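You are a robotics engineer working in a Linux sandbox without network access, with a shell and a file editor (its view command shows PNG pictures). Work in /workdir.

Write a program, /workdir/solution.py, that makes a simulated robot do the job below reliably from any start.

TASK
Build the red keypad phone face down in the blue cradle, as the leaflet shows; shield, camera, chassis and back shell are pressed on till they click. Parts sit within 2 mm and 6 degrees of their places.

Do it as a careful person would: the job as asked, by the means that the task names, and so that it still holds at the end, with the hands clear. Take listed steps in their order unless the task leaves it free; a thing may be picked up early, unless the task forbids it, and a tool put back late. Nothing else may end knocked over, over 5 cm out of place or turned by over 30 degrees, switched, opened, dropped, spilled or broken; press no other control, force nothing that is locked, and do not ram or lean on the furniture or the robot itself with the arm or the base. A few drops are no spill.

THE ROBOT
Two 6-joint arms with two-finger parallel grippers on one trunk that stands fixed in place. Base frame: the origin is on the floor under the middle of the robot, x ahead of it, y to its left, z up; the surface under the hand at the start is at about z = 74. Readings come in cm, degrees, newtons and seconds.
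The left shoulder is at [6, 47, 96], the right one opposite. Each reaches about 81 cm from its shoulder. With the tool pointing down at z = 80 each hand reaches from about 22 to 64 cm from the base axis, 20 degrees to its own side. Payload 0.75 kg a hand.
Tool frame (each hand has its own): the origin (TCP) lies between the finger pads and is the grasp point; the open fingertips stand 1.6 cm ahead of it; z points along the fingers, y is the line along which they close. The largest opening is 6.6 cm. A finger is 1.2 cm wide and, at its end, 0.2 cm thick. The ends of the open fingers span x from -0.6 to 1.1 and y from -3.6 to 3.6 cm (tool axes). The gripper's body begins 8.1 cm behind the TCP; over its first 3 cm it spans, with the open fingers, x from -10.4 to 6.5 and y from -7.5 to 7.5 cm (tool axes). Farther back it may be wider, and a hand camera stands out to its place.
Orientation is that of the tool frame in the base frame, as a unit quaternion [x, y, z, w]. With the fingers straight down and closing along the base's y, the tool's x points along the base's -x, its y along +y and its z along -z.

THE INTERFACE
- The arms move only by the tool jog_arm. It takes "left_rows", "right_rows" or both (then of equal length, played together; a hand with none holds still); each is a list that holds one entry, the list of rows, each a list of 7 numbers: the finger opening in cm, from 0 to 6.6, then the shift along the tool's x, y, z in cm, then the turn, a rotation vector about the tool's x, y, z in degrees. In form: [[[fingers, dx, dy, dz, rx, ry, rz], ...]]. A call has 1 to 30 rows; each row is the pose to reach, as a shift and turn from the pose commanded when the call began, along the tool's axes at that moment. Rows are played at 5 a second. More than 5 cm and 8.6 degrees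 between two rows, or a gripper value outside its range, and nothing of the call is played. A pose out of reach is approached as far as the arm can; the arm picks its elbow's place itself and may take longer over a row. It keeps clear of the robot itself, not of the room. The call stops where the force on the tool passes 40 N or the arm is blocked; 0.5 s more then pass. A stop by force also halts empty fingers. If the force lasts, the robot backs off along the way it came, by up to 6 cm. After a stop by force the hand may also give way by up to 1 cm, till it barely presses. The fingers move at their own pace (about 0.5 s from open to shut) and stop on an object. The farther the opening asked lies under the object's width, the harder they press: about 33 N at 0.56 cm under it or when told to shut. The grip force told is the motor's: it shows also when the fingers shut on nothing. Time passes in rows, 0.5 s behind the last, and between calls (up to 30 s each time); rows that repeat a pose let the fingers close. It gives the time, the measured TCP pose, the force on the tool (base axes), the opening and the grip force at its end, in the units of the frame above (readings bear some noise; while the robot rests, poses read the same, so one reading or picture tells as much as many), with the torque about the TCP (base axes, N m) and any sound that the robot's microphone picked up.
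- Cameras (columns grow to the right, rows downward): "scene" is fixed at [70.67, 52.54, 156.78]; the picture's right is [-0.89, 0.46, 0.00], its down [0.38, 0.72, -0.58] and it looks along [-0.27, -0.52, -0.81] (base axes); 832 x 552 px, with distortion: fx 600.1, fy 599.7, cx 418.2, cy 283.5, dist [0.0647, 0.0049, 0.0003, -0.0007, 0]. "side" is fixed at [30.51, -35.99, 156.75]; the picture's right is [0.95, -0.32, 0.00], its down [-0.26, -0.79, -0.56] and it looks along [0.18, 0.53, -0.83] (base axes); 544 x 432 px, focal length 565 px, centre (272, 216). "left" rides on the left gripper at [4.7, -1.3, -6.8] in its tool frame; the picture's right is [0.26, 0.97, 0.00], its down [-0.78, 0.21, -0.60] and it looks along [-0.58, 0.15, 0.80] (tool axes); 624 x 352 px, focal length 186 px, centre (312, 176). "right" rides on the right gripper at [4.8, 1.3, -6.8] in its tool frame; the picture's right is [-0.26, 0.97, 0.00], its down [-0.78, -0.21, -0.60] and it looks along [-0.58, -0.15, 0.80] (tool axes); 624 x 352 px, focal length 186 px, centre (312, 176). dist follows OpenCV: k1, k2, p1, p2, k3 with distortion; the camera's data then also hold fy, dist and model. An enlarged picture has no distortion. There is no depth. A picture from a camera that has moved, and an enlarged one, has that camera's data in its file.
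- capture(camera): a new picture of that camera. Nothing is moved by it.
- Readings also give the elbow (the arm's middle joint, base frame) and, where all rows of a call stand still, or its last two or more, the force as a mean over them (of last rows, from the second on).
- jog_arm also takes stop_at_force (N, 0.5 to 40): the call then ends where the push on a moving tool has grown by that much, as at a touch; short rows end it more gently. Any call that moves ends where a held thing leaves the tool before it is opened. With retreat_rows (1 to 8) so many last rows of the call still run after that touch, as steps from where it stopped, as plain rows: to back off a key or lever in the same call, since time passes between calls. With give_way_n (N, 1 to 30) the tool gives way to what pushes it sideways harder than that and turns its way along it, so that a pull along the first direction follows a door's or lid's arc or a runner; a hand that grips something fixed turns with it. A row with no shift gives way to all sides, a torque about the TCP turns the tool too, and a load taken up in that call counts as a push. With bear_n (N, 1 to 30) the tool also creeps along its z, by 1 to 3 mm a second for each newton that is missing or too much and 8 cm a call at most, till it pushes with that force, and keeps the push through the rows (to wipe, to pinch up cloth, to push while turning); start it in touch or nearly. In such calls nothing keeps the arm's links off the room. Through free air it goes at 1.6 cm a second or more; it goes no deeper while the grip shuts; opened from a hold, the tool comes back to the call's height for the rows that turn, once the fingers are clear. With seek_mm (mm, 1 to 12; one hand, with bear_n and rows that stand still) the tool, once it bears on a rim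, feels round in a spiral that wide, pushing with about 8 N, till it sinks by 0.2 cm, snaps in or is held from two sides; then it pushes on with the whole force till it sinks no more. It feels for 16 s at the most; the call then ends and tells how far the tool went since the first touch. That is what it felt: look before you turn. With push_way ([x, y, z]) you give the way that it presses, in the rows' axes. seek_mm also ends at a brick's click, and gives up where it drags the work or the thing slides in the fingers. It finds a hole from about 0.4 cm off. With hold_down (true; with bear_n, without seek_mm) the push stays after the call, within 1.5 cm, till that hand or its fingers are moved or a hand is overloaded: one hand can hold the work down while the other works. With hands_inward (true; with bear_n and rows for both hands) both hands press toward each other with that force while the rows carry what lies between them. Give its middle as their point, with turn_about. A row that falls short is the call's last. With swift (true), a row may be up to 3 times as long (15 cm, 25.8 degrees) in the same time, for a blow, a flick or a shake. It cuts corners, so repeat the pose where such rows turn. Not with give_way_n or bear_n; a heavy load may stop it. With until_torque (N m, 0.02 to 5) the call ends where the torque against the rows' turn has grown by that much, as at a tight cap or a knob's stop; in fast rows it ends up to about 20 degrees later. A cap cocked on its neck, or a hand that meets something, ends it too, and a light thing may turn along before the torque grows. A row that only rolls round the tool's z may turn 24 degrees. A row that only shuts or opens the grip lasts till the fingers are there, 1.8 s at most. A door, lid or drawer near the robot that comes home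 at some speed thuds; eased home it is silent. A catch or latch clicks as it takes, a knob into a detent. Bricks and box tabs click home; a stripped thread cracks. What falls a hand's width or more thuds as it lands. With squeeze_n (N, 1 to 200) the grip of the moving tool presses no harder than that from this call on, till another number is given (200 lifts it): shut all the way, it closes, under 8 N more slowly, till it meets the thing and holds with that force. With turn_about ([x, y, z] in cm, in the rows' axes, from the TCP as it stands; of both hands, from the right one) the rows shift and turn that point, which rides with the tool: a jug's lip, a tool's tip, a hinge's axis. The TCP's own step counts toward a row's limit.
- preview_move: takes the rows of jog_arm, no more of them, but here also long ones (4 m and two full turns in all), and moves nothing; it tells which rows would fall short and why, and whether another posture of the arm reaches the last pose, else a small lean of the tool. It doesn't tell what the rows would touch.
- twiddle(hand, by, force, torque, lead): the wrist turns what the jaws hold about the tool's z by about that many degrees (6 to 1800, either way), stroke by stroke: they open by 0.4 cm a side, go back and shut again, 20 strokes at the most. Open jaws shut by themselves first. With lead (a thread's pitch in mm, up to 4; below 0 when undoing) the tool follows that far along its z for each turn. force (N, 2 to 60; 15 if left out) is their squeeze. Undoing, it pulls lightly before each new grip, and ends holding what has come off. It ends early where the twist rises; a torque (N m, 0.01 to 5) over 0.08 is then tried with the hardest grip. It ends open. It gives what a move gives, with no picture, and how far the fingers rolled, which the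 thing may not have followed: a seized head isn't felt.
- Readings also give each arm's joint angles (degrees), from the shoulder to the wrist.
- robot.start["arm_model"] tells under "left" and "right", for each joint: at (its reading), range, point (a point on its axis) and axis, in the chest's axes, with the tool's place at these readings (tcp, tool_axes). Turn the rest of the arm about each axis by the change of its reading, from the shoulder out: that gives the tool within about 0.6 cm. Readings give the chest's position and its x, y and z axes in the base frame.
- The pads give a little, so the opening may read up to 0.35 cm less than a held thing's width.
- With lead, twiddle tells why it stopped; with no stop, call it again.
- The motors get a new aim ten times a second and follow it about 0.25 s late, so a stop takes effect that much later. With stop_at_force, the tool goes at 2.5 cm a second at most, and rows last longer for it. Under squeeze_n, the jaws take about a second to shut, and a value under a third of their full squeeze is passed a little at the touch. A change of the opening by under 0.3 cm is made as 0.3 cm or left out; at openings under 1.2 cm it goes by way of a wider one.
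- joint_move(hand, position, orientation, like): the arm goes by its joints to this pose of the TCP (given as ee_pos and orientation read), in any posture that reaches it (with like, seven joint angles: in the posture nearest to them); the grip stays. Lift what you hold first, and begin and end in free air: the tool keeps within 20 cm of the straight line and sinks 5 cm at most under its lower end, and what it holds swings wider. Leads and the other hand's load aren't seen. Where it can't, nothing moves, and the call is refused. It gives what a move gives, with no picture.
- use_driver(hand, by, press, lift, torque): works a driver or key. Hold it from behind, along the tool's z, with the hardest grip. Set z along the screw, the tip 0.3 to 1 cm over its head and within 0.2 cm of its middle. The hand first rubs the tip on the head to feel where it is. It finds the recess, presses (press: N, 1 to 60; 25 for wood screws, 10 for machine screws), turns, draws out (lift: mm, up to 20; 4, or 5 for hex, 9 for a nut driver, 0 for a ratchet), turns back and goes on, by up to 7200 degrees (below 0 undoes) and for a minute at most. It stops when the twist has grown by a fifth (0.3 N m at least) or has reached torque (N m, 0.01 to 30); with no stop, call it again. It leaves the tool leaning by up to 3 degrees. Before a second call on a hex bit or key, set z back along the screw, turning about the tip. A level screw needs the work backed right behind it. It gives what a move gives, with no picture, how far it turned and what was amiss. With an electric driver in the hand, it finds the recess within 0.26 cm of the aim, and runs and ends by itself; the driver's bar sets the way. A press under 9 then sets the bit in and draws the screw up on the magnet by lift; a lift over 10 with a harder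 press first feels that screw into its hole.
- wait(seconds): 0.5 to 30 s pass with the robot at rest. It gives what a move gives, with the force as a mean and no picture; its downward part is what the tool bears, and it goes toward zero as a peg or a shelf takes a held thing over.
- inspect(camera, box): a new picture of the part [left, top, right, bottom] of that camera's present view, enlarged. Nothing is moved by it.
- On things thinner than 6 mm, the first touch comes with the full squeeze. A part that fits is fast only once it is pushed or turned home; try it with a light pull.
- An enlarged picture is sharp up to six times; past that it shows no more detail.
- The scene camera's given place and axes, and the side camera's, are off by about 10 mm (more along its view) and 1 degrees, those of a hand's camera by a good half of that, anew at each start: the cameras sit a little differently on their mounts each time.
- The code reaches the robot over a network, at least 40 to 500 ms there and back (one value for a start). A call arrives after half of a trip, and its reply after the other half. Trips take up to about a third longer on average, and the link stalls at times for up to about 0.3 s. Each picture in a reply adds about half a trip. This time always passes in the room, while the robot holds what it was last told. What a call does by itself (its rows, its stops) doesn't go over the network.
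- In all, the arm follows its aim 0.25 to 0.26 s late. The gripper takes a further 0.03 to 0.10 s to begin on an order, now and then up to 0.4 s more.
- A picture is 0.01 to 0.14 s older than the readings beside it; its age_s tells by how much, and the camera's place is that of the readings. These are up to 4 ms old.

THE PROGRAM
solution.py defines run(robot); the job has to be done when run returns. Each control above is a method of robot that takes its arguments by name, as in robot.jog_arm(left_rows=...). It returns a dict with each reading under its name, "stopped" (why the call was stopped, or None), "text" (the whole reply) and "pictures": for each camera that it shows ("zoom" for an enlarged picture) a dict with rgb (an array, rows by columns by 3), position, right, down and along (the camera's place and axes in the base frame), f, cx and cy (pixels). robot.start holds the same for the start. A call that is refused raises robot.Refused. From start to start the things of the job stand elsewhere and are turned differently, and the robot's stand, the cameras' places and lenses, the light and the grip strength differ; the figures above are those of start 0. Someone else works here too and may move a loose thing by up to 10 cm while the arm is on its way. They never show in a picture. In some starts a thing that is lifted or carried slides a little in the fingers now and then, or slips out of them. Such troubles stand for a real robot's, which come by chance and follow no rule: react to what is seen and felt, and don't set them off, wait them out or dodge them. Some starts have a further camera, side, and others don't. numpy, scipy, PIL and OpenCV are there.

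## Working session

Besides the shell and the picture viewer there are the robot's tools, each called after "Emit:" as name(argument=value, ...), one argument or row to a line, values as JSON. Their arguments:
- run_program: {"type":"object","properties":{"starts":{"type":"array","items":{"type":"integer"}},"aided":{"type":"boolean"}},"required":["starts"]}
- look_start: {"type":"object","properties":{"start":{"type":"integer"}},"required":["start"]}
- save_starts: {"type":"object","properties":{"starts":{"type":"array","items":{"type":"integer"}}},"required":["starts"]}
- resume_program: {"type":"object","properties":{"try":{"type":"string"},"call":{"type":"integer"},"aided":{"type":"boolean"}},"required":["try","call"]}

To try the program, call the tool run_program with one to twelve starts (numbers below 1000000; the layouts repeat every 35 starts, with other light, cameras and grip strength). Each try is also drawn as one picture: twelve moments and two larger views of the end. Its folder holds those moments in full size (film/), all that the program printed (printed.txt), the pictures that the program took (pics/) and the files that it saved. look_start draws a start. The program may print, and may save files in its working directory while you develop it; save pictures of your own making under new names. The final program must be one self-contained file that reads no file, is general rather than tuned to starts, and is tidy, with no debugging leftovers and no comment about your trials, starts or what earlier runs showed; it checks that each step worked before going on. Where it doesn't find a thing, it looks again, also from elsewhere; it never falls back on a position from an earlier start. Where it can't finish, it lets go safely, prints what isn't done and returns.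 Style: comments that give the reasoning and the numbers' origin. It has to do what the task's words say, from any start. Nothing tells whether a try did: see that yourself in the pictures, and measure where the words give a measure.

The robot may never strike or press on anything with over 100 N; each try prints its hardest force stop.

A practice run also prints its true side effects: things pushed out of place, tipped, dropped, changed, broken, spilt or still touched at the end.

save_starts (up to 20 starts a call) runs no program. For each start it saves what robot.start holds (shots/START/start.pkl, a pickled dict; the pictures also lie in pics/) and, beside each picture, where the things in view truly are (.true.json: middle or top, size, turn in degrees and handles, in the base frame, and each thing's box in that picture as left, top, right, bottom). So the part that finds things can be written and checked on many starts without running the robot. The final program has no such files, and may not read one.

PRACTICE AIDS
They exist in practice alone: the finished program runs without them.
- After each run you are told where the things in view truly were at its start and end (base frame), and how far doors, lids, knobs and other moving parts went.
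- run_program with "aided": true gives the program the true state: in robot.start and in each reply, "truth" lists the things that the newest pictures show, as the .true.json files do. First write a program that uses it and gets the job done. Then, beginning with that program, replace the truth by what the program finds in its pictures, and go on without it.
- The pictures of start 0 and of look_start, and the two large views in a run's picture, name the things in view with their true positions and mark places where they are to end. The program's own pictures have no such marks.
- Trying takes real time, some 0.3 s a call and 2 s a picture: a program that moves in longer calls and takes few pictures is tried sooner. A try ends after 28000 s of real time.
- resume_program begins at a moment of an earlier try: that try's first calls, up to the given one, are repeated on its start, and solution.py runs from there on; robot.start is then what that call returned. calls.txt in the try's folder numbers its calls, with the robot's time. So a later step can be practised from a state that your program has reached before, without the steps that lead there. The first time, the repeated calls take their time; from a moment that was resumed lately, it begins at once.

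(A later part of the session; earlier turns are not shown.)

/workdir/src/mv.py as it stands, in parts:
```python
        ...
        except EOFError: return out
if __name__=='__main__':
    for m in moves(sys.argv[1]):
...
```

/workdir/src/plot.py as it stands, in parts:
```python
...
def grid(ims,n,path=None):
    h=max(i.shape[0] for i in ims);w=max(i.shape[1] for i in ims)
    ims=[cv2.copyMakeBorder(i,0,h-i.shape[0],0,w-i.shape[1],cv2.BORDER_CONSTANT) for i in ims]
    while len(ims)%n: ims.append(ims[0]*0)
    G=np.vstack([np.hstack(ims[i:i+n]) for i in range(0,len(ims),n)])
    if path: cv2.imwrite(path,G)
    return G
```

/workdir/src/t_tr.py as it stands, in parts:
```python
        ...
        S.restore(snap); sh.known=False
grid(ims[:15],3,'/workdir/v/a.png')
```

```bash
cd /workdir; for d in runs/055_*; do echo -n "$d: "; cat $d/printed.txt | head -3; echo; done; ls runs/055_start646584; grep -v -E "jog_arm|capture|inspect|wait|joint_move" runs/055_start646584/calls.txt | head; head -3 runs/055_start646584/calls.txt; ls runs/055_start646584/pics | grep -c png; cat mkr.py
```

```text
runs/055_start126386: 
runs/055_start21398: 
runs/055_start34718: 
runs/055_start400002: 
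runs/055_start646584: 
runs/055_start736027: 
runs/055_start738768: 
runs/055_start749161: 
runs/055_start771924: 
runs/055_start776903: 
runs/055_start855026: 
runs/055_start980426: 
calls.txt
film
film.png
pics
printed.txt
solution.py
1 1.9 s joint_move
2 4.1 s joint_move
3 6.5 s joint_move
354
# usage: mkr.py START LAST_FITTED part,part [views] -> dev stub for resuming a self-contained try (no saved state)
import sys
s,last,names=sys.argv[1],sys.argv[2],sys.argv[3].split(',')
extra=sys.argv[4] if len(sys.argv)>4 else 'pass'
open('/workdir/solution.py','w').write(f'''import sys; sys.path.insert(0,'/workdir/src')
import dev
from h_job import *
def script(B):
    S=B.scene; P={{p.name:p for p in S.parts}}; k=S.parts.index(P[{last!r}])
    for p in S.parts[:k+1]: S.assume_seated(p); p.fitted=True; B.arms[0].snaps+=p.clicks
    for a in B.arms: a.opening=OPEN; B.insist(a.jump,B.parking(a))
    for a in B.arms[::-1]:
        B.insist(B.find_bench,a)
        for p in sorted(S.parts,key=lambda p:-p.size[0]*p.size[1]):
            if not p.known and p.pose[1,3]*a.side>0 and p.name!={names[0]!r}: B.insist(B.hunt,p,False)
    {extra}
    for p in S.parts:
        if p.name in {names}: B.fit(p); p.fitted=True
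    B.insist(B.finish)
def run(robot): dev.main(robot,script,start='/workdir/shots/{s}/start.pkl')
''')
```

View /workdir/runs/055_start646584/film.png

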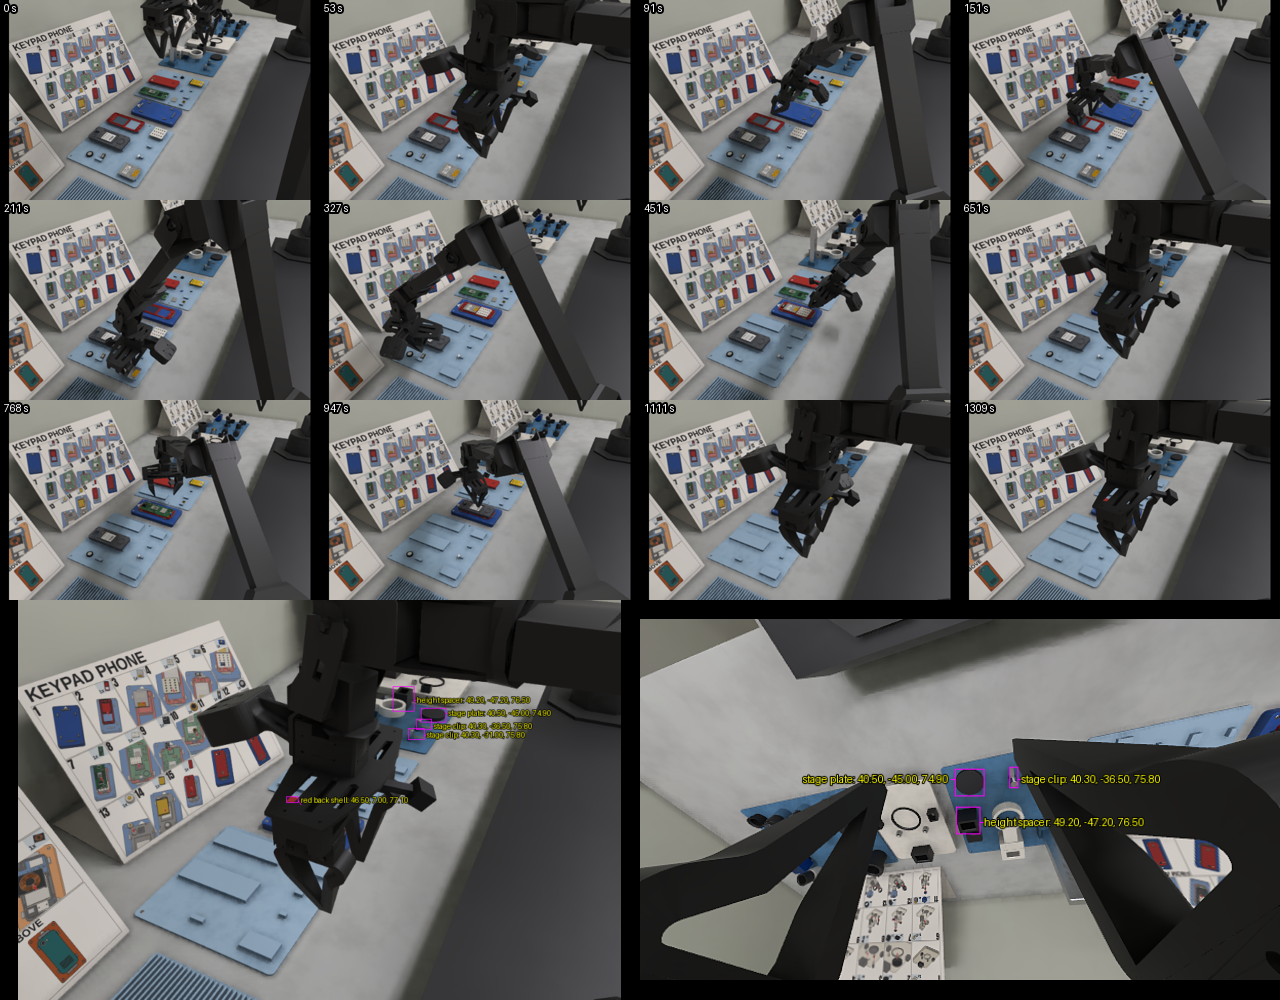

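```bash
cd /workdir && cat > src/pt.py <<'EOF'
# pt.py RUN t0 t1 [step] : zoom pictures of a self-contained try between two robot times -> v/a.png
import sys,cv2,glob,os; sys.path.insert(0,'/workdir/src')
from plot import grid
def shots(run):
    calls=[l.split() for l in open(f'/workdir/runs/{run}/calls.txt')]
    calls=[(int(c[0]),float(c[1]),c[3]) for c in calls if c[3] in('capture','inspect')]
    fs=sorted((f for f in glob.glob(f'/workdir/runs/{run}/pics/*.png') if not os.path.basename(f).startswith('000_')),key=lambda f:int(os.path.basename(f).split('_')[0]))
    assert len(fs)==len(calls),(len(fs),len(calls))
    return [(*c,f) for c,f in zip(calls,fs)]
if __name__=='__main__':
    L=[s for s in shots(sys.argv[1]) if s[2]=='inspect' and float(sys.argv[2])<=s[1]<=float(sys.argv[3])][::int((sys.argv+[1])[4])]
    grid([cv2.putText(cv2.resize(cv2.imread(f),(390,220),interpolation=cv2.INTER_AREA),f'{n} {t:.0f}s',(4,16),0,.55,(0,255,255)) for n,t,_,f in L[:20]],4,'/workdir/v/a.png')
EOF
python3 src/pt.py 055_start646584 660 880
```

```text
(no output)
```

View /workdir/v/a.png

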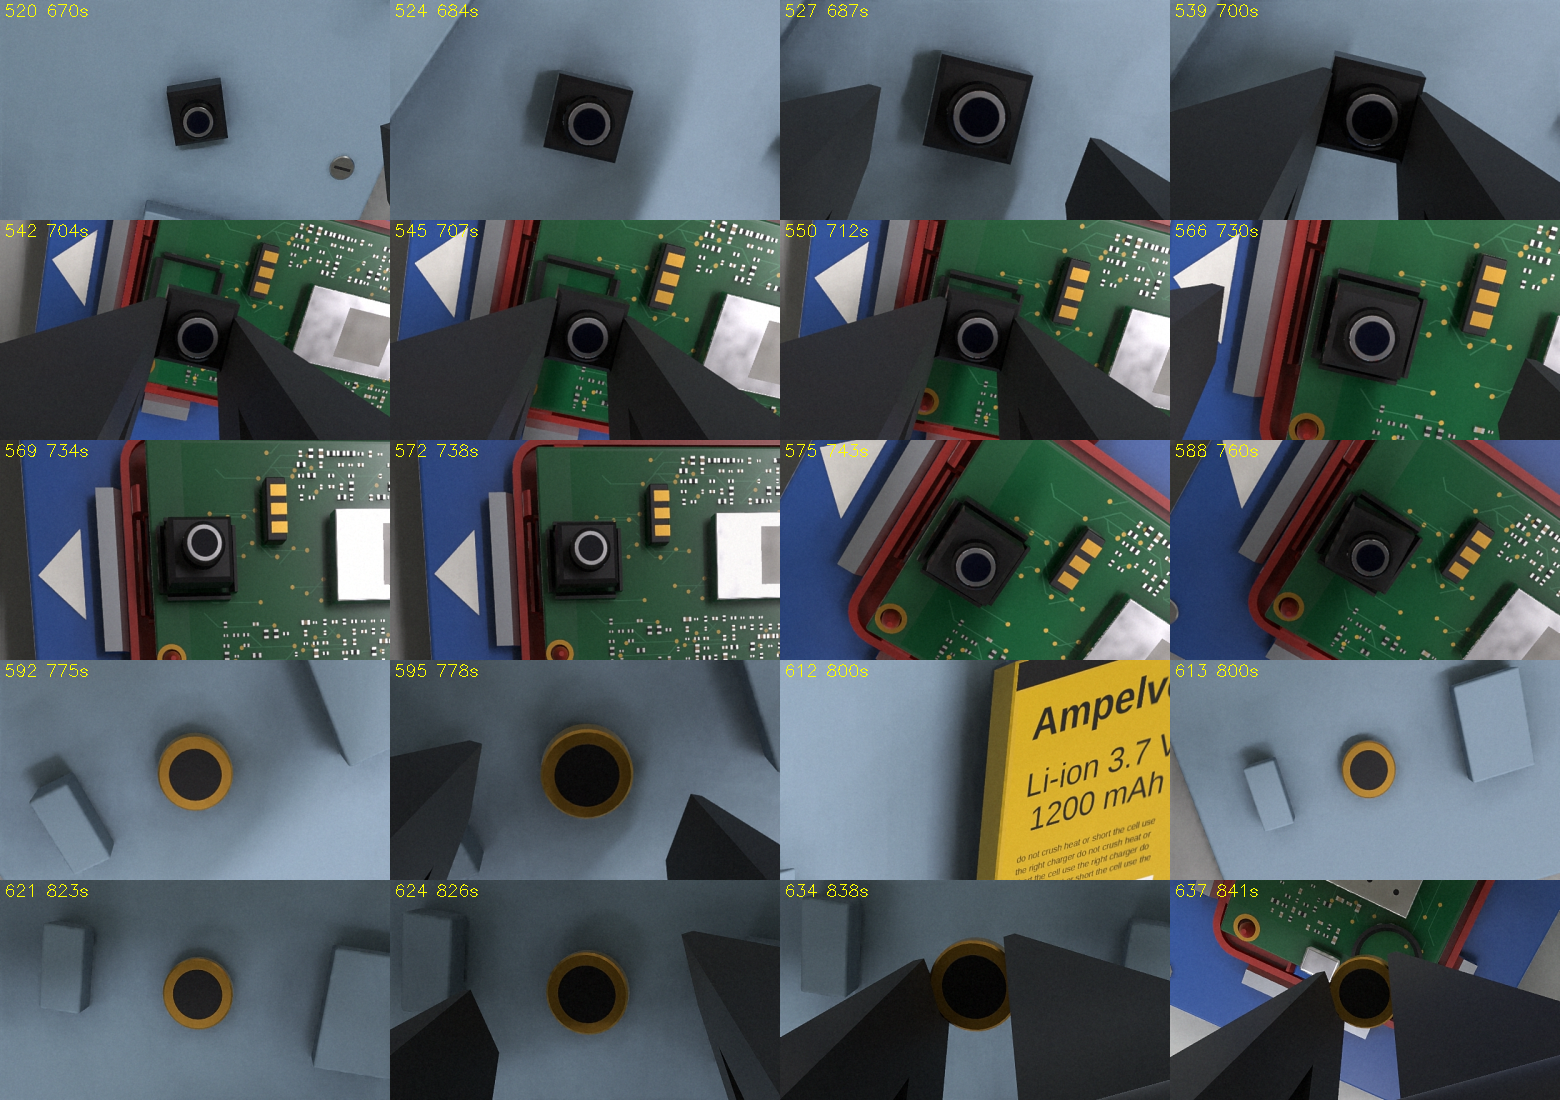

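```bash
cd /workdir && ls && cmp solution.py final_v2.py && wc -l solution.py
```

```text
build.py
data
final_v1.py
final_v2.py
lg.sh
mk.py
mkr.py
mks.py
pics
py
runs
shots
solution.py
src
src_bak1
src_bak10
src_bak11
src_bak12
src_bak2
src_bak3
src_bak4
src_bak5
src_bak6
src_bak7
src_bak8
src_bak9
start0
v
2300 solution.py
```

```bash
cd /workdir && cat src/h_job.py
```

```text
from g_plan import *

# ------------------------------------------------------------------ the job

HOVER = 3.0  # height from which a part or its place is first looked at closely
PRESSES = (12, 20, 27, 33)  # N, in turn; push fits take 6 to 30, and the robot stops at 40
# Where to aim, try by try, beside a place. If a part catches three times, the place may be seen a little off.
ASIDE = 0.08 * vector([0, 0, 0, 1, 0, -1, 0, 0], [0, 0, 0, 0, 1, 0, -1, 0], 0)
SQUEEZE = 14  # N; the parts weigh a few grams, and the pads sink in under a hard grip


class Builder:
    def __init__(self, robot):
        left, right = Arm(robot, "left"), Arm(robot, "right")
        left.other, right.other = right, left
        self.scene, self.arms = Scene(), [left, right]
        self.active = None  # the arm that is over the bench; the other one is parked
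        self.taken_from, self.hold_seen, self.empty_grips = None, False, 0

    # ---- getting about

    @staticmethod
    def parking(arm):
        """A pose of the base frame, high and near the shoulder, that leaves the bench to the other arm."""
        return pose(place=arm.linkage.shoulder + [19, -5 * arm.side, 6]) @ DOWN

    def travel(self, arm, joints):
        """Go by the joints, lifted just enough to clear everything, so that a part that slips has a short fall."""
        if self.active not in (None, arm):
            self.park()
        self.active = arm
        relief = Relief(self.scene.things(), 1.2)
        if arm.opening == 0 and not arm.held:
            arm.grip(arm.gap + 0.5)
        # Among the parts there is no room to open the fingers wide.
        if arm.adrift or (not arm.held and relief.depth(arm.tool, finger_points(arm.gap, OPEN)) > -0.3):
            arm.straight(above(arm.tool, 2.5))
        if arm.adrift:
            arm.jump(above(arm.command, 1))
        arm.opening = 0 if arm.held else OPEN
        tools = arm.tool_at(np.linspace(arm.joints, joints, 25))
        points = [BODY_POINTS, finger_points(arm.gap, arm.gap if arm.held else OPEN)[::4]]
        if arm.held:
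            points.append(carry(arm.held.grip, arm.held.feet[::3]))
        lift = relief.depth(tools, np.vstack(points)) + 2
        # Rise and sink at 45 degrees at most between neighbouring points.
        lift = np.clip(np.max(lift - length(tools[:, None, :3, 3] - tools[:, :3, 3]), 1), 0, 25)
        up, down = above(tools[0], np.linspace(0, lift[0], 4)), above(tools[-1], np.linspace(lift[-1], 0, 4))
        path = arm.joints_for(np.vstack([up[1:], above(tools, lift), down[1:]]))
        arm.follow(np.clip(path, *(arm.linkage.limits + [1, -1]).T), 1.8 if arm.held else 2.5)

    def park(self):
        arm = self.active
        if arm and arm.fixes:
            self.travel(arm, arm.linkage.backward(self.parking(arm)))
        elif arm:
            arm.jump(self.parking(arm))
        self.active = None

    @staticmethod
    def insist(step, *arguments):
        """Do a step, afresh if the robot has cut a move short."""
        for _ in range(3):
            with suppress(Stopped):
                return step(*arguments)
        raise Trouble("the arm keeps meeting something")

    # ---- finding things

    def find_bench(self, arm):
        """Calibrate an arm's camera, and find the bench from high above with it."""
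        self.park()
        self.active, arm.base = arm, shift(48, 4, 74)  # the middle of the stretch of table that both arms reach
        for x, y, way in ((33, 12, 0), (36, 18, -15), (30, 6, 15), (38, 8, 0), (33, 22, -25)):
            arm.jump(shift(x, y * arm.side, 103) @ leaning(180 + way * arm.side, -36))
            arm.calibrated = arm.calibrated or calibrate_mount(arm)
            if arm.calibrated and self.scene.look(arm):
                return
        raise Trouble(f"the {arm.hand} camera does not find the cradle")

    def view(self, point, distance=17, whim=0.0):
        """Look at a point of the scene with whichever arm suits; gives the arm and its pictures, if any."""
        planner = Planner(self.scene, None)
        offers = [(*planner.viewpoint(arm, point, distance, whim), arm) for arm in self.arms if arm.fixes]
        cost, tool, arm = min(offers, key=lambda offer: offer[0] + 2 * (offer[2] is not self.active))
        if not np.isfinite(cost):
            return arm, None
        self.travel(arm, arm.joints_for(tool))
        return arm, self.scene.look(arm)

    def sight(self, part, point, distance, whim):
        arm, pictures = self.view(point, distance, whim)
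        return bool(pictures) and self.scene.find(arm, part, pictures[0])

    def hunt(self, part, everywhere=True):
        """Find a part: first where it was last, then all over the bench, and once more from other sides."""
        last = part.centre() * [1, 1, 0] + MAT * UP
        stations = lattice([-15, -5, 6], np.arange(-24, 25, 12), [MAT])
        stations = stations[np.argsort(length(stations - last))]
        views = [(last, 17, 0), (last, 14, 3)]
        if everywhere:
            views += [(point, distance, whim) for distance, whim in ((17, 0), (15, 3)) for point in (*stations, last)]
        for point, distance, whim in views:
            # What shows poorly, or far from the middle of the view, must show again in a view of its own.
            if self.sight(part, point, distance, whim) and (
                    self.scene.shares[part] > 0.6 and length((part.centre() - point)[:2]) < 4 - 2 * part.covers
                    or self.sight(part, part.centre(), 15, 1)):
                return
        if everywhere:
            raise Trouble(f"the {part.name} is nowhere to be seen")

    def survey(self):
        """Find every part. Large ones come first, so that they aren't mistaken for small ones of their colour."""
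        parts = sorted(self.scene.parts, key=lambda part: -part.size[0] * part.size[1])
        for arm in self.arms:
            self.insist(arm.jump, self.parking(arm))
        for arm in self.arms[::-1]:
            self.insist(self.find_bench, arm)
            for part in parts:
                if not part.known and part.pose[1, 3] * arm.side > 0:
                    self.insist(self.hunt, part, False)
        for part in parts:
            if not part.known:
                self.insist(self.hunt, part)

    def check(self, arm, part, across=None):
        """A close look at a part; if it isn't quite where it should be, search around there. False if it isn't seen."""
        part.known = True
        pictures = self.scene.look(arm, part.centre(), across or 2.2 + 0.6 * part.size[1])
        if pictures and self.scene.shares.get(part, 0) < 0.75:
            self.scene.refind(arm, part, pictures)
        if pictures and part is not arm.held:
            self.scene.review(arm, part, pictures)
        # With the right pose 0.6 to 0.85 of a part's edges are found, with a wrong one seldom more than a third.
        seen = bool(pictures) and self.scene.shares.get(part, 1) > 0.45
        part.known = seen or part is arm.held
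        # A light host can be knocked out of its place. A cover hides too much of its host to tell.
        if pictures and not part.covers and in_cradle(part.centre()) and self.scene.shares.get(part.host, 1) < 0.3:
            part.host.known = False
        return seen

    # ---- fine moves

    @staticmethod
    def line_up(arm, tool, within):
        """Come down to 1.3 cm over a pose, again if need be, till the tool is turned as wanted, within degrees."""
        for attempt in range(4):
            if attempt:
                arm.straight(above(tool, 2.5))
            arm.straight(above(tool, 1.3))
            if length(difference(tool, arm.tool)[3:]) < within:
                return

    @staticmethod
    def sink(arm, tool, heights, within):
        """Go down over a pose by fine moves. At the last height, go on till the fingertips are within so many cm.
        False if they stay much farther off."""
        goals, stalls = carry(tool, TIP) + np.outer([*heights, *heights[-1:] * 9], UP), 0
        for number, goal in enumerate(goals):
            tip, repeats = carry(arm.tool, TIP), number - len(heights)
            miss = (tip - goal) / (within * np.array([1, 1, 1.5 + 0.3 * heights[-1] / within]))
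            if repeats >= 0 and length(miss) < 1 + 0.12 * repeats:
                return True
            arm.edge(goal, upright=np.clip(0.6 + 0.3 * repeats, 0.6, 2))
            # Friction in the joints can swallow one move; fingers that stay 3 mm too high twice rest on something.
            stalls = stalls + 1 if carry(arm.tool, TIP)[2] > max(goal[2] + 0.3, tip[2] - 0.1) else 0
            if stalls == 2:
                return False
        return length(carry(arm.tool, TIP) - goals[-1]) < 3 * within

    @staticmethod
    def land(arm, tool, within):
        """Go down the last bit to a pose at which the held part touches. False if it has caught on something."""
        for height in (0.1, -0.02, -0.02, -0.04):
            arm.edge(carry(tool, TIP) + height * UP, touching=True)
            miss = carry(arm.tool, TIP) - carry(tool, TIP)
            if miss[2] < 0.06 and length(miss[:2]) < within:
                return True
        # The lowest wall of a pocket is 1.3 mm high.
        return miss[2] < (0.12 if length(miss[:2]) > within else 0.18)

    # ---- handling

    def pick(self, arm, part, grasp):
        """Take a part and lift it, unless it isn't where the grasp was planned for or the fingers close on it badly."""
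        planned, width, square = part.pose, float(grip_width(part, grasp)), is_square(part, grasp)
        self.travel(arm, arm.joints_for(above(part.pose @ grasp, HOVER)))
        for stage in range(2):
            seen = self.check(arm, part)
            if not seen or length(carry(part.pose, part.hull) - carry(planned, part.hull)).max() > 0.25 + 0.02 * width:
                return
            if stage == 0:
                planner, tool = Planner(self.scene, part), part.pose @ grasp
                spare = planner.spare(planner.roomy, tool, width, (1.1, 0.8, 0.55), 0)
                arm.opening = min(width + spare, OPEN)
                self.line_up(arm, tool, 1.0)
        # Fingers that have shut on nothing were too high.
        tool = above(part.pose @ grasp, -0.04 * min(self.empty_grips, 3))
        if not self.sink(arm, tool, (0.6, 0.2, 0), 0.05):
            return
        part.handled = True
        arm.grip(0, 1.2, squeeze_n=SQUEEZE)
        self.empty_grips = self.empty_grips + 1 if arm.gap < 0.12 else 0
        # Under this squeeze the opening reads 0.03 to 0.15 cm less than the part's width. A small part that proves
        # thinner lies otherwise than it seemed. Outside the phone it is lifted anyway, to be laid where it shows well.
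        misread = square and part.small and arm.gap < width - 0.35 and not in_cradle(part.centre())
        square, sunk = square and not misread, (carry(tool, TIP) - carry(arm.tool, TIP))[2]
        if not (width - 0.35 if square else 0.12) < arm.gap < width + 0.08 or sunk > 0.17:
            return
        # The fingers centre the part between them and turn it square to their tips.
        grip = inverse(arm.tool) @ part.pose
        skew = square * np.degrees((grip[:3, :3] @ grasp[:3, 1])[0])
        grip = nudged(grip, [0, -carry(grip, part.body.middle)[1], 0, 0, 0, skew], TIP)
        tool, part.known, self.taken_from = arm.tool, False, arm.tool @ grip
        # A hand that stays down has hold of something fixed as well.
        for height in (1.5, 2.5):
            arm.straight(above(tool, height))
            if arm.gap > 0.1 and arm.tool[2, 3] > tool[2, 3] + 0.5:
                arm.held, part.grip = part, grip
                part.spread = self.scene.LOOSE / (4 if square else 1)
                self.hold_seen = self.in_hand(arm) and not misread
                return

    def in_hand(self, arm, across=None):
        """Look at the held part, which updates its pose in the fingers. False if it isn't seen there."""
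        arm.riders(arm.tool)
        self.hold_seen = self.check(arm, arm.held, across)
        return self.hold_seen

    def aim(self, arm, place, planned):
        """Look at the held part and at the pose that place() gives for it. Gives the tool pose that takes it there,
        raised till the fingers have room. Raises Stopped if the hold, the place or the reach is not as planned."""
        part, seen, welcome = arm.held, self.hold_seen, arm.held.welcome()
        lost = self.in_hand(arm, 3 + 0.6 * part.size[1]) < seen or part.welcome() < welcome
        slip, tool = difference(part.grip, planned), place() @ inverse(part.grip)
        if lost or length(slip[:3]) > 0.3 or length(slip[3:]) > 6 or arm.room(tool) < 0:
            raise Stopped
        # Fingers that open against its rim jolt the housing. A flat part falls true, so it can be let go 1 mm higher.
        planner, extra = Planner(self.scene, part), 0.1 * part.flat
        return above(tool, np.clip(planner.overlap(planner.tight, tool[None], [arm.gap])[0] + extra, 0, 0.3 + extra))

    def lower(self, arm, place, precise):
        """Bring the held part down to a pose, afresh if it catches on something."""
        part, planned = arm.held, arm.held.grip
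        clear = 0.55 if part.covers else 0.3  # the pins and the cradle's guides stand 0.4 high, the pockets' walls 0.2
        within = 0.6 if precise and not part.small else 1.2
        self.travel(arm, arm.joints_for(above(place() @ inverse(planned), HOVER)))
        for attempt, aside in enumerate(ASIDE if precise else ASIDE[:1]):
            if attempt:
                arm.straight(above(arm.tool, clear + 0.1), 0.5)
            tool = self.aim(arm, place, planned)
            # A part that has caught on something may have tilted in the fingers.
            if not attempt or length(difference(tool, arm.tool)[3:]) > 2 * within:
                self.line_up(arm, tool, within)
                if precise:
                    self.sink(arm, self.aim(arm, place, planned), (clear + 0.6, clear + 0.35), 0.1)
                tool = self.aim(arm, place, planned)
            # What is left of the tool's turn can't be mended now, so aim the part's middle rather than the fingertips.
            turned = arm.tool[:3, :3]
            tool = pose(turned, carry(tool @ part.grip, part.middle) - turned @ carry(part.grip, part.middle) + aside)
            self.sink(arm, tool, (clear + 0.15, clear), 0.035 if precise else 0.2)
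            if self.land(arm, tool, 0.1 if precise else 0.5):
                if not (part.flat and precise):
                    return
                # A flat part sinks too little into its place for the arm to tell, but it can be seen to fit.
                self.aim(arm, place, planned)
                if np.abs(part.offset()[:2]).max() < 0.055:
                    return

    def put(self, arm, place, precise):
        """Lower the held part to a pose and let it go; place gives the pose, which follows the latest look."""
        part = arm.held
        self.lower(arm, place, precise)
        planner, width = Planner(self.scene, part), grip_width(part, inverse(part.grip))
        spare = planner.spare(planner.tight, arm.tool, width, (0.8, 0.55), 0.08 if part.flat else 0.03)
        arm.release()
        arm.grip(max(width + spare, arm.gap + SPARE + 0.1))
        if arm.gap < arm.opening - 0.15:
            # Fingers that have opened against walls would lift them.
            arm.grip((width + arm.gap) / 2)
        arm.straight(above(arm.tool, 2.0), 0.5)
        arm.grip(min(width + 2.5, OPEN))
        # A part that neither is in its place nor shows plainly is sought afresh, from another side.
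        part.spread = self.scene.LOOSE
        part.known = precise and self.check(arm, part) and (
            part.seated(0.22 if part.clicks else 0.11) or (self.scene.shares.get(part, 0) > 0.75 and not part.small))

    def deliver(self, arm, bearable):
        """Put the held part in its place (True) or, if this hold won't do for that, where it can be taken afresh."""
        part = arm.held
        planner, grasp = Planner(self.scene, part), inverse(part.grip)[None]
        (cost,), (offer,) = planner.seating(arm, grasp, 0.3)
        if self.hold_seen and part.welcome() and cost < bearable:
            self.put(arm, lambda: part.goal() @ offer, True)
            return True
        spot = planner.detour(self.arms, [(arm, grasp, np.zeros(1))])[3]
        self.put(arm, lambda: self.taken_from if spot is None else spot, False)
        return False

    def press(self, part):
        """Press on the middle of a part with the shut fingertips till it clicks."""
        top = part.high * UP
        point = carry(part.pose, top)
        arm, tool, edge = Planner(self.scene, part).push(self.arms, point)
        self.travel(arm, arm.joints_for(above(tool, HOVER)))
        if not (self.check(arm, part) and part.welcome() and part.seated(0.3, 5)):
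            return
        arm.opening = 0
        tool = pose(place=carry(part.pose, top) - point) @ tool
        self.line_up(arm, tool, 2)
        part.known = False
        if self.sink(arm, tool, (0.6, 0.25), 0.07):
            arm.edge(carry(tool, TIP), touching=True)
            arm.bear_down(edge, PRESSES, max(self.clicks_lacking(part), 1))
        arm.straight(above(arm.tool, 3))
        arm.grip(OPEN)
        part.spread = self.scene.LOOSE
        self.check(arm, part)

    # ---- fitting

    def clicks_lacking(self, part):
        """How many of the push fits up to this part have not been heard to go home, or have popped out since."""
        parts = self.scene.parts
        return sum(each.clicks for each in parts[:parts.index(part) + 1]) - sum(arm.snaps for arm in self.arms)

    def fit(self, part, under=()):
        """Bring one part into its place. Each round goes on from what is known of the part by then.
        under lists the parts that it will hide. A cover that lands badly may shift them, so it is never set on again
        directly: it is laid aside, and they are looked at once more."""
        tried, puts, presses, lacking, secured = [], 0, 0, 1, not under
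        for _ in range(70):
            # The more holds have failed, the more awkward a direct way to the place may be.
            bearable, holding = (9 + 3 * len(tried)) * secured, self.active and self.active.held
            with suppress(Stopped):
                if holding:
                    puts += self.deliver(self.active, bearable)
                elif part.clicks and self.clicks_lacking(part) < (lacking if presses > 1 else 1):
                    return self.scene.assume_seated(part)
                elif not part.welcome():
                    self.refit(part.host)
                    part.known &= not in_cradle(part.centre())
                elif not part.known:
                    self.hunt(part)
                elif not part.clicks and (part.passable() if part.fitted or puts > 2 else part.seated(0.11)):
                    return
                elif part.clicks and part.seated(0.3, 3.3 if puts < 4 else 5) and presses < 2:
                    presses, lacking = presses + 1, lacking if presses else self.clicks_lacking(part)
                    self.press(part)
                elif not (secured or in_cradle(carry(part.pose, part.feet))):
                    self.secure(under)
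                    secured = True
                else:
                    tried, presses = tried + [Planner(self.scene, part).first_hold(self.arms, tried, bearable)], 0
                    self.pick(tried[-1][0], part, tried[-1][1])
                    # Holds that keep failing may rest on a wrong reading of how the part lies.
                    part.known &= bool(self.active.held or len(tried) % 2)
            secured &= not (under and holding and part.grip is None)
        raise Trouble(f"the {part.name} does not go into its place")

    def refit(self, part):
        """Seek a part that seems to have left its place and bring it back, together with all that sits in it.
        A part that has clicked home moves only with its host."""
        while part.clicks:
            part = part.host
        riders = [each for each in self.scene.parts if each.fitted and part in each.seats()]
        for each in (part, *riders):
            each.known = False
        part.load(riders)
        self.fit(part)
        part.load([])
        for rider in riders:
            self.scene.assume_seated(rider)

    def confirm(self, parts):
        """Look whether parts are still in their places. Gives the first one that isn't, or that a finger hides."""
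        arm = self.view(2 * UP, 15)[0]
        for part in parts:
            if not (self.check(arm, part) and part in self.scene.shares and part.passable()):
                return part
        return None

    def secure(self, parts):
        """Before parts get covered, see to it that all of them are in place and that none has popped out."""
        loose = [part for part in parts if not (part.clicks and part.small)]
        while loose and (stray := self.insist(self.confirm, loose)):
            self.refit(stray)
            loose = loose[loose.index(stray) + 1:]
        for part in parts:
            if part.clicks and part.small and self.clicks_lacking(parts[-1]) > 0:
                self.insist(self.press, part)

    def build(self):
        self.survey()
        bare = []
        for part in self.scene.parts:
            self.fit(part, bare if part.covers else ())
            part.fitted = True
            bare = [part] if part.covers else [*bare, part]
        self.secure(bare)
        if self.clicks_lacking(bare[-1]) > 0:
            raise Trouble("one of the push fits has come loose again")

    def finish(self):
        """Put back a part that is still held, and take the hand away."""
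        while self.active and self.active.held:
            self.put(self.active, lambda: self.taken_from, False)
        self.park()


def run(robot):
    builder = Builder(robot)
    try:
        builder.build()
    except (Trouble, robot.Refused) as trouble:
        missing = ", ".join(part.name for part in builder.scene.parts if not part.fitted)
        print(f"Not finished: {trouble}." + f" Not fitted: {missing}." * bool(missing))
    with suppress(Trouble, robot.Refused):
        builder.insist(builder.finish)
```

```bash
cd /workdir && cat src/pt.py && ls runs | grep 055 && ls runs/055_start400002 && tail -5 runs/055_start400002/calls.txt && grep -n "snap" runs/055_start400002/calls.txt | head
```

```text
# pt.py RUN t0 t1 [step] : zoom pictures of a self-contained try between two robot times -> v/a.png
import sys,cv2,glob,os; sys.path.insert(0,'/workdir/src')
from plot import grid
def shots(run):
    calls=[l.split() for l in open(f'/workdir/runs/{run}/calls.txt')]
    calls=[(int(c[0]),float(c[1]),c[3]) for c in calls if c[3] in('capture','inspect')]
    fs=sorted((f for f in glob.glob(f'/workdir/runs/{run}/pics/*.png') if not os.path.basename(f).startswith('000_')),key=lambda f:int(os.path.basename(f).split('_')[0]))
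    assert len(fs)==len(calls),(len(fs),len(calls))
    return [(*c,f) for c,f in zip(calls,fs)]
if __name__=='__main__':
    L=[s for s in shots(sys.argv[1]) if s[2]=='inspect' and float(sys.argv[2])<=s[1]<=float(sys.argv[3])][::int((sys.argv+[1])[4])]
    grid([cv2.putText(cv2.resize(cv2.imread(f),(390,220),interpolation=cv2.INTER_AREA),f'{n} {t:.0f}s',(4,16),0,.55,(0,255,255)) for n,t,_,f in L[:20]],4,'/workdir/v/a.png')
055_start126386
055_start21398
055_start34718
055_start400002
055_start646584
055_start736027
055_start738768
055_start749161
055_start771924
055_start776903
055_start855026
055_start980426
calls.txt
film
film.png
pics
printed.txt
solution.py
992 1261.3 s capture
993 1261.8 s capture
994 1262.1 s inspect
995 1269.5 s jog_arm
996 1271.8 s jog_arm
```

```bash
cd /workdir && wc -l src/[a-h]_*.py && cat src/c_*.py 2>/dev/null | head -5; ls src
```

```text
   219 src/a_geometry.py
   191 src/b_models.py
   181 src/c_vision.py
   328 src/d_arm.py
   186 src/e_space.py
   497 src/f_scene.py
   273 src/g_plan.py
   419 src/h_job.py
  2294 total
from a_geometry import *
from b_models import *

# ------------------------------------------------------------------ vision

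__pycache__
a_geometry.py
b_models.py
ba.py
boot.py
brief.py
c_vision.py
d_arm.py
dev.py
e_space.py
ed.py
f_scene.py
fb.py
g_plan.py
h_job.py
head.txt
kin.py
m1.py
mv.py
offl.py
plot.py
pt.py
pv.py
px.py
raw.py
sheet.py
show.py
simplan.py
t_edge.py
t_ev.py
t_set.py
t_sp.py
t_tr.py
t_tr2.py
x1.py
x2.py
x3.py
x4.py
x5.py
x6.py
y1.py
y2.py
y3.py
```

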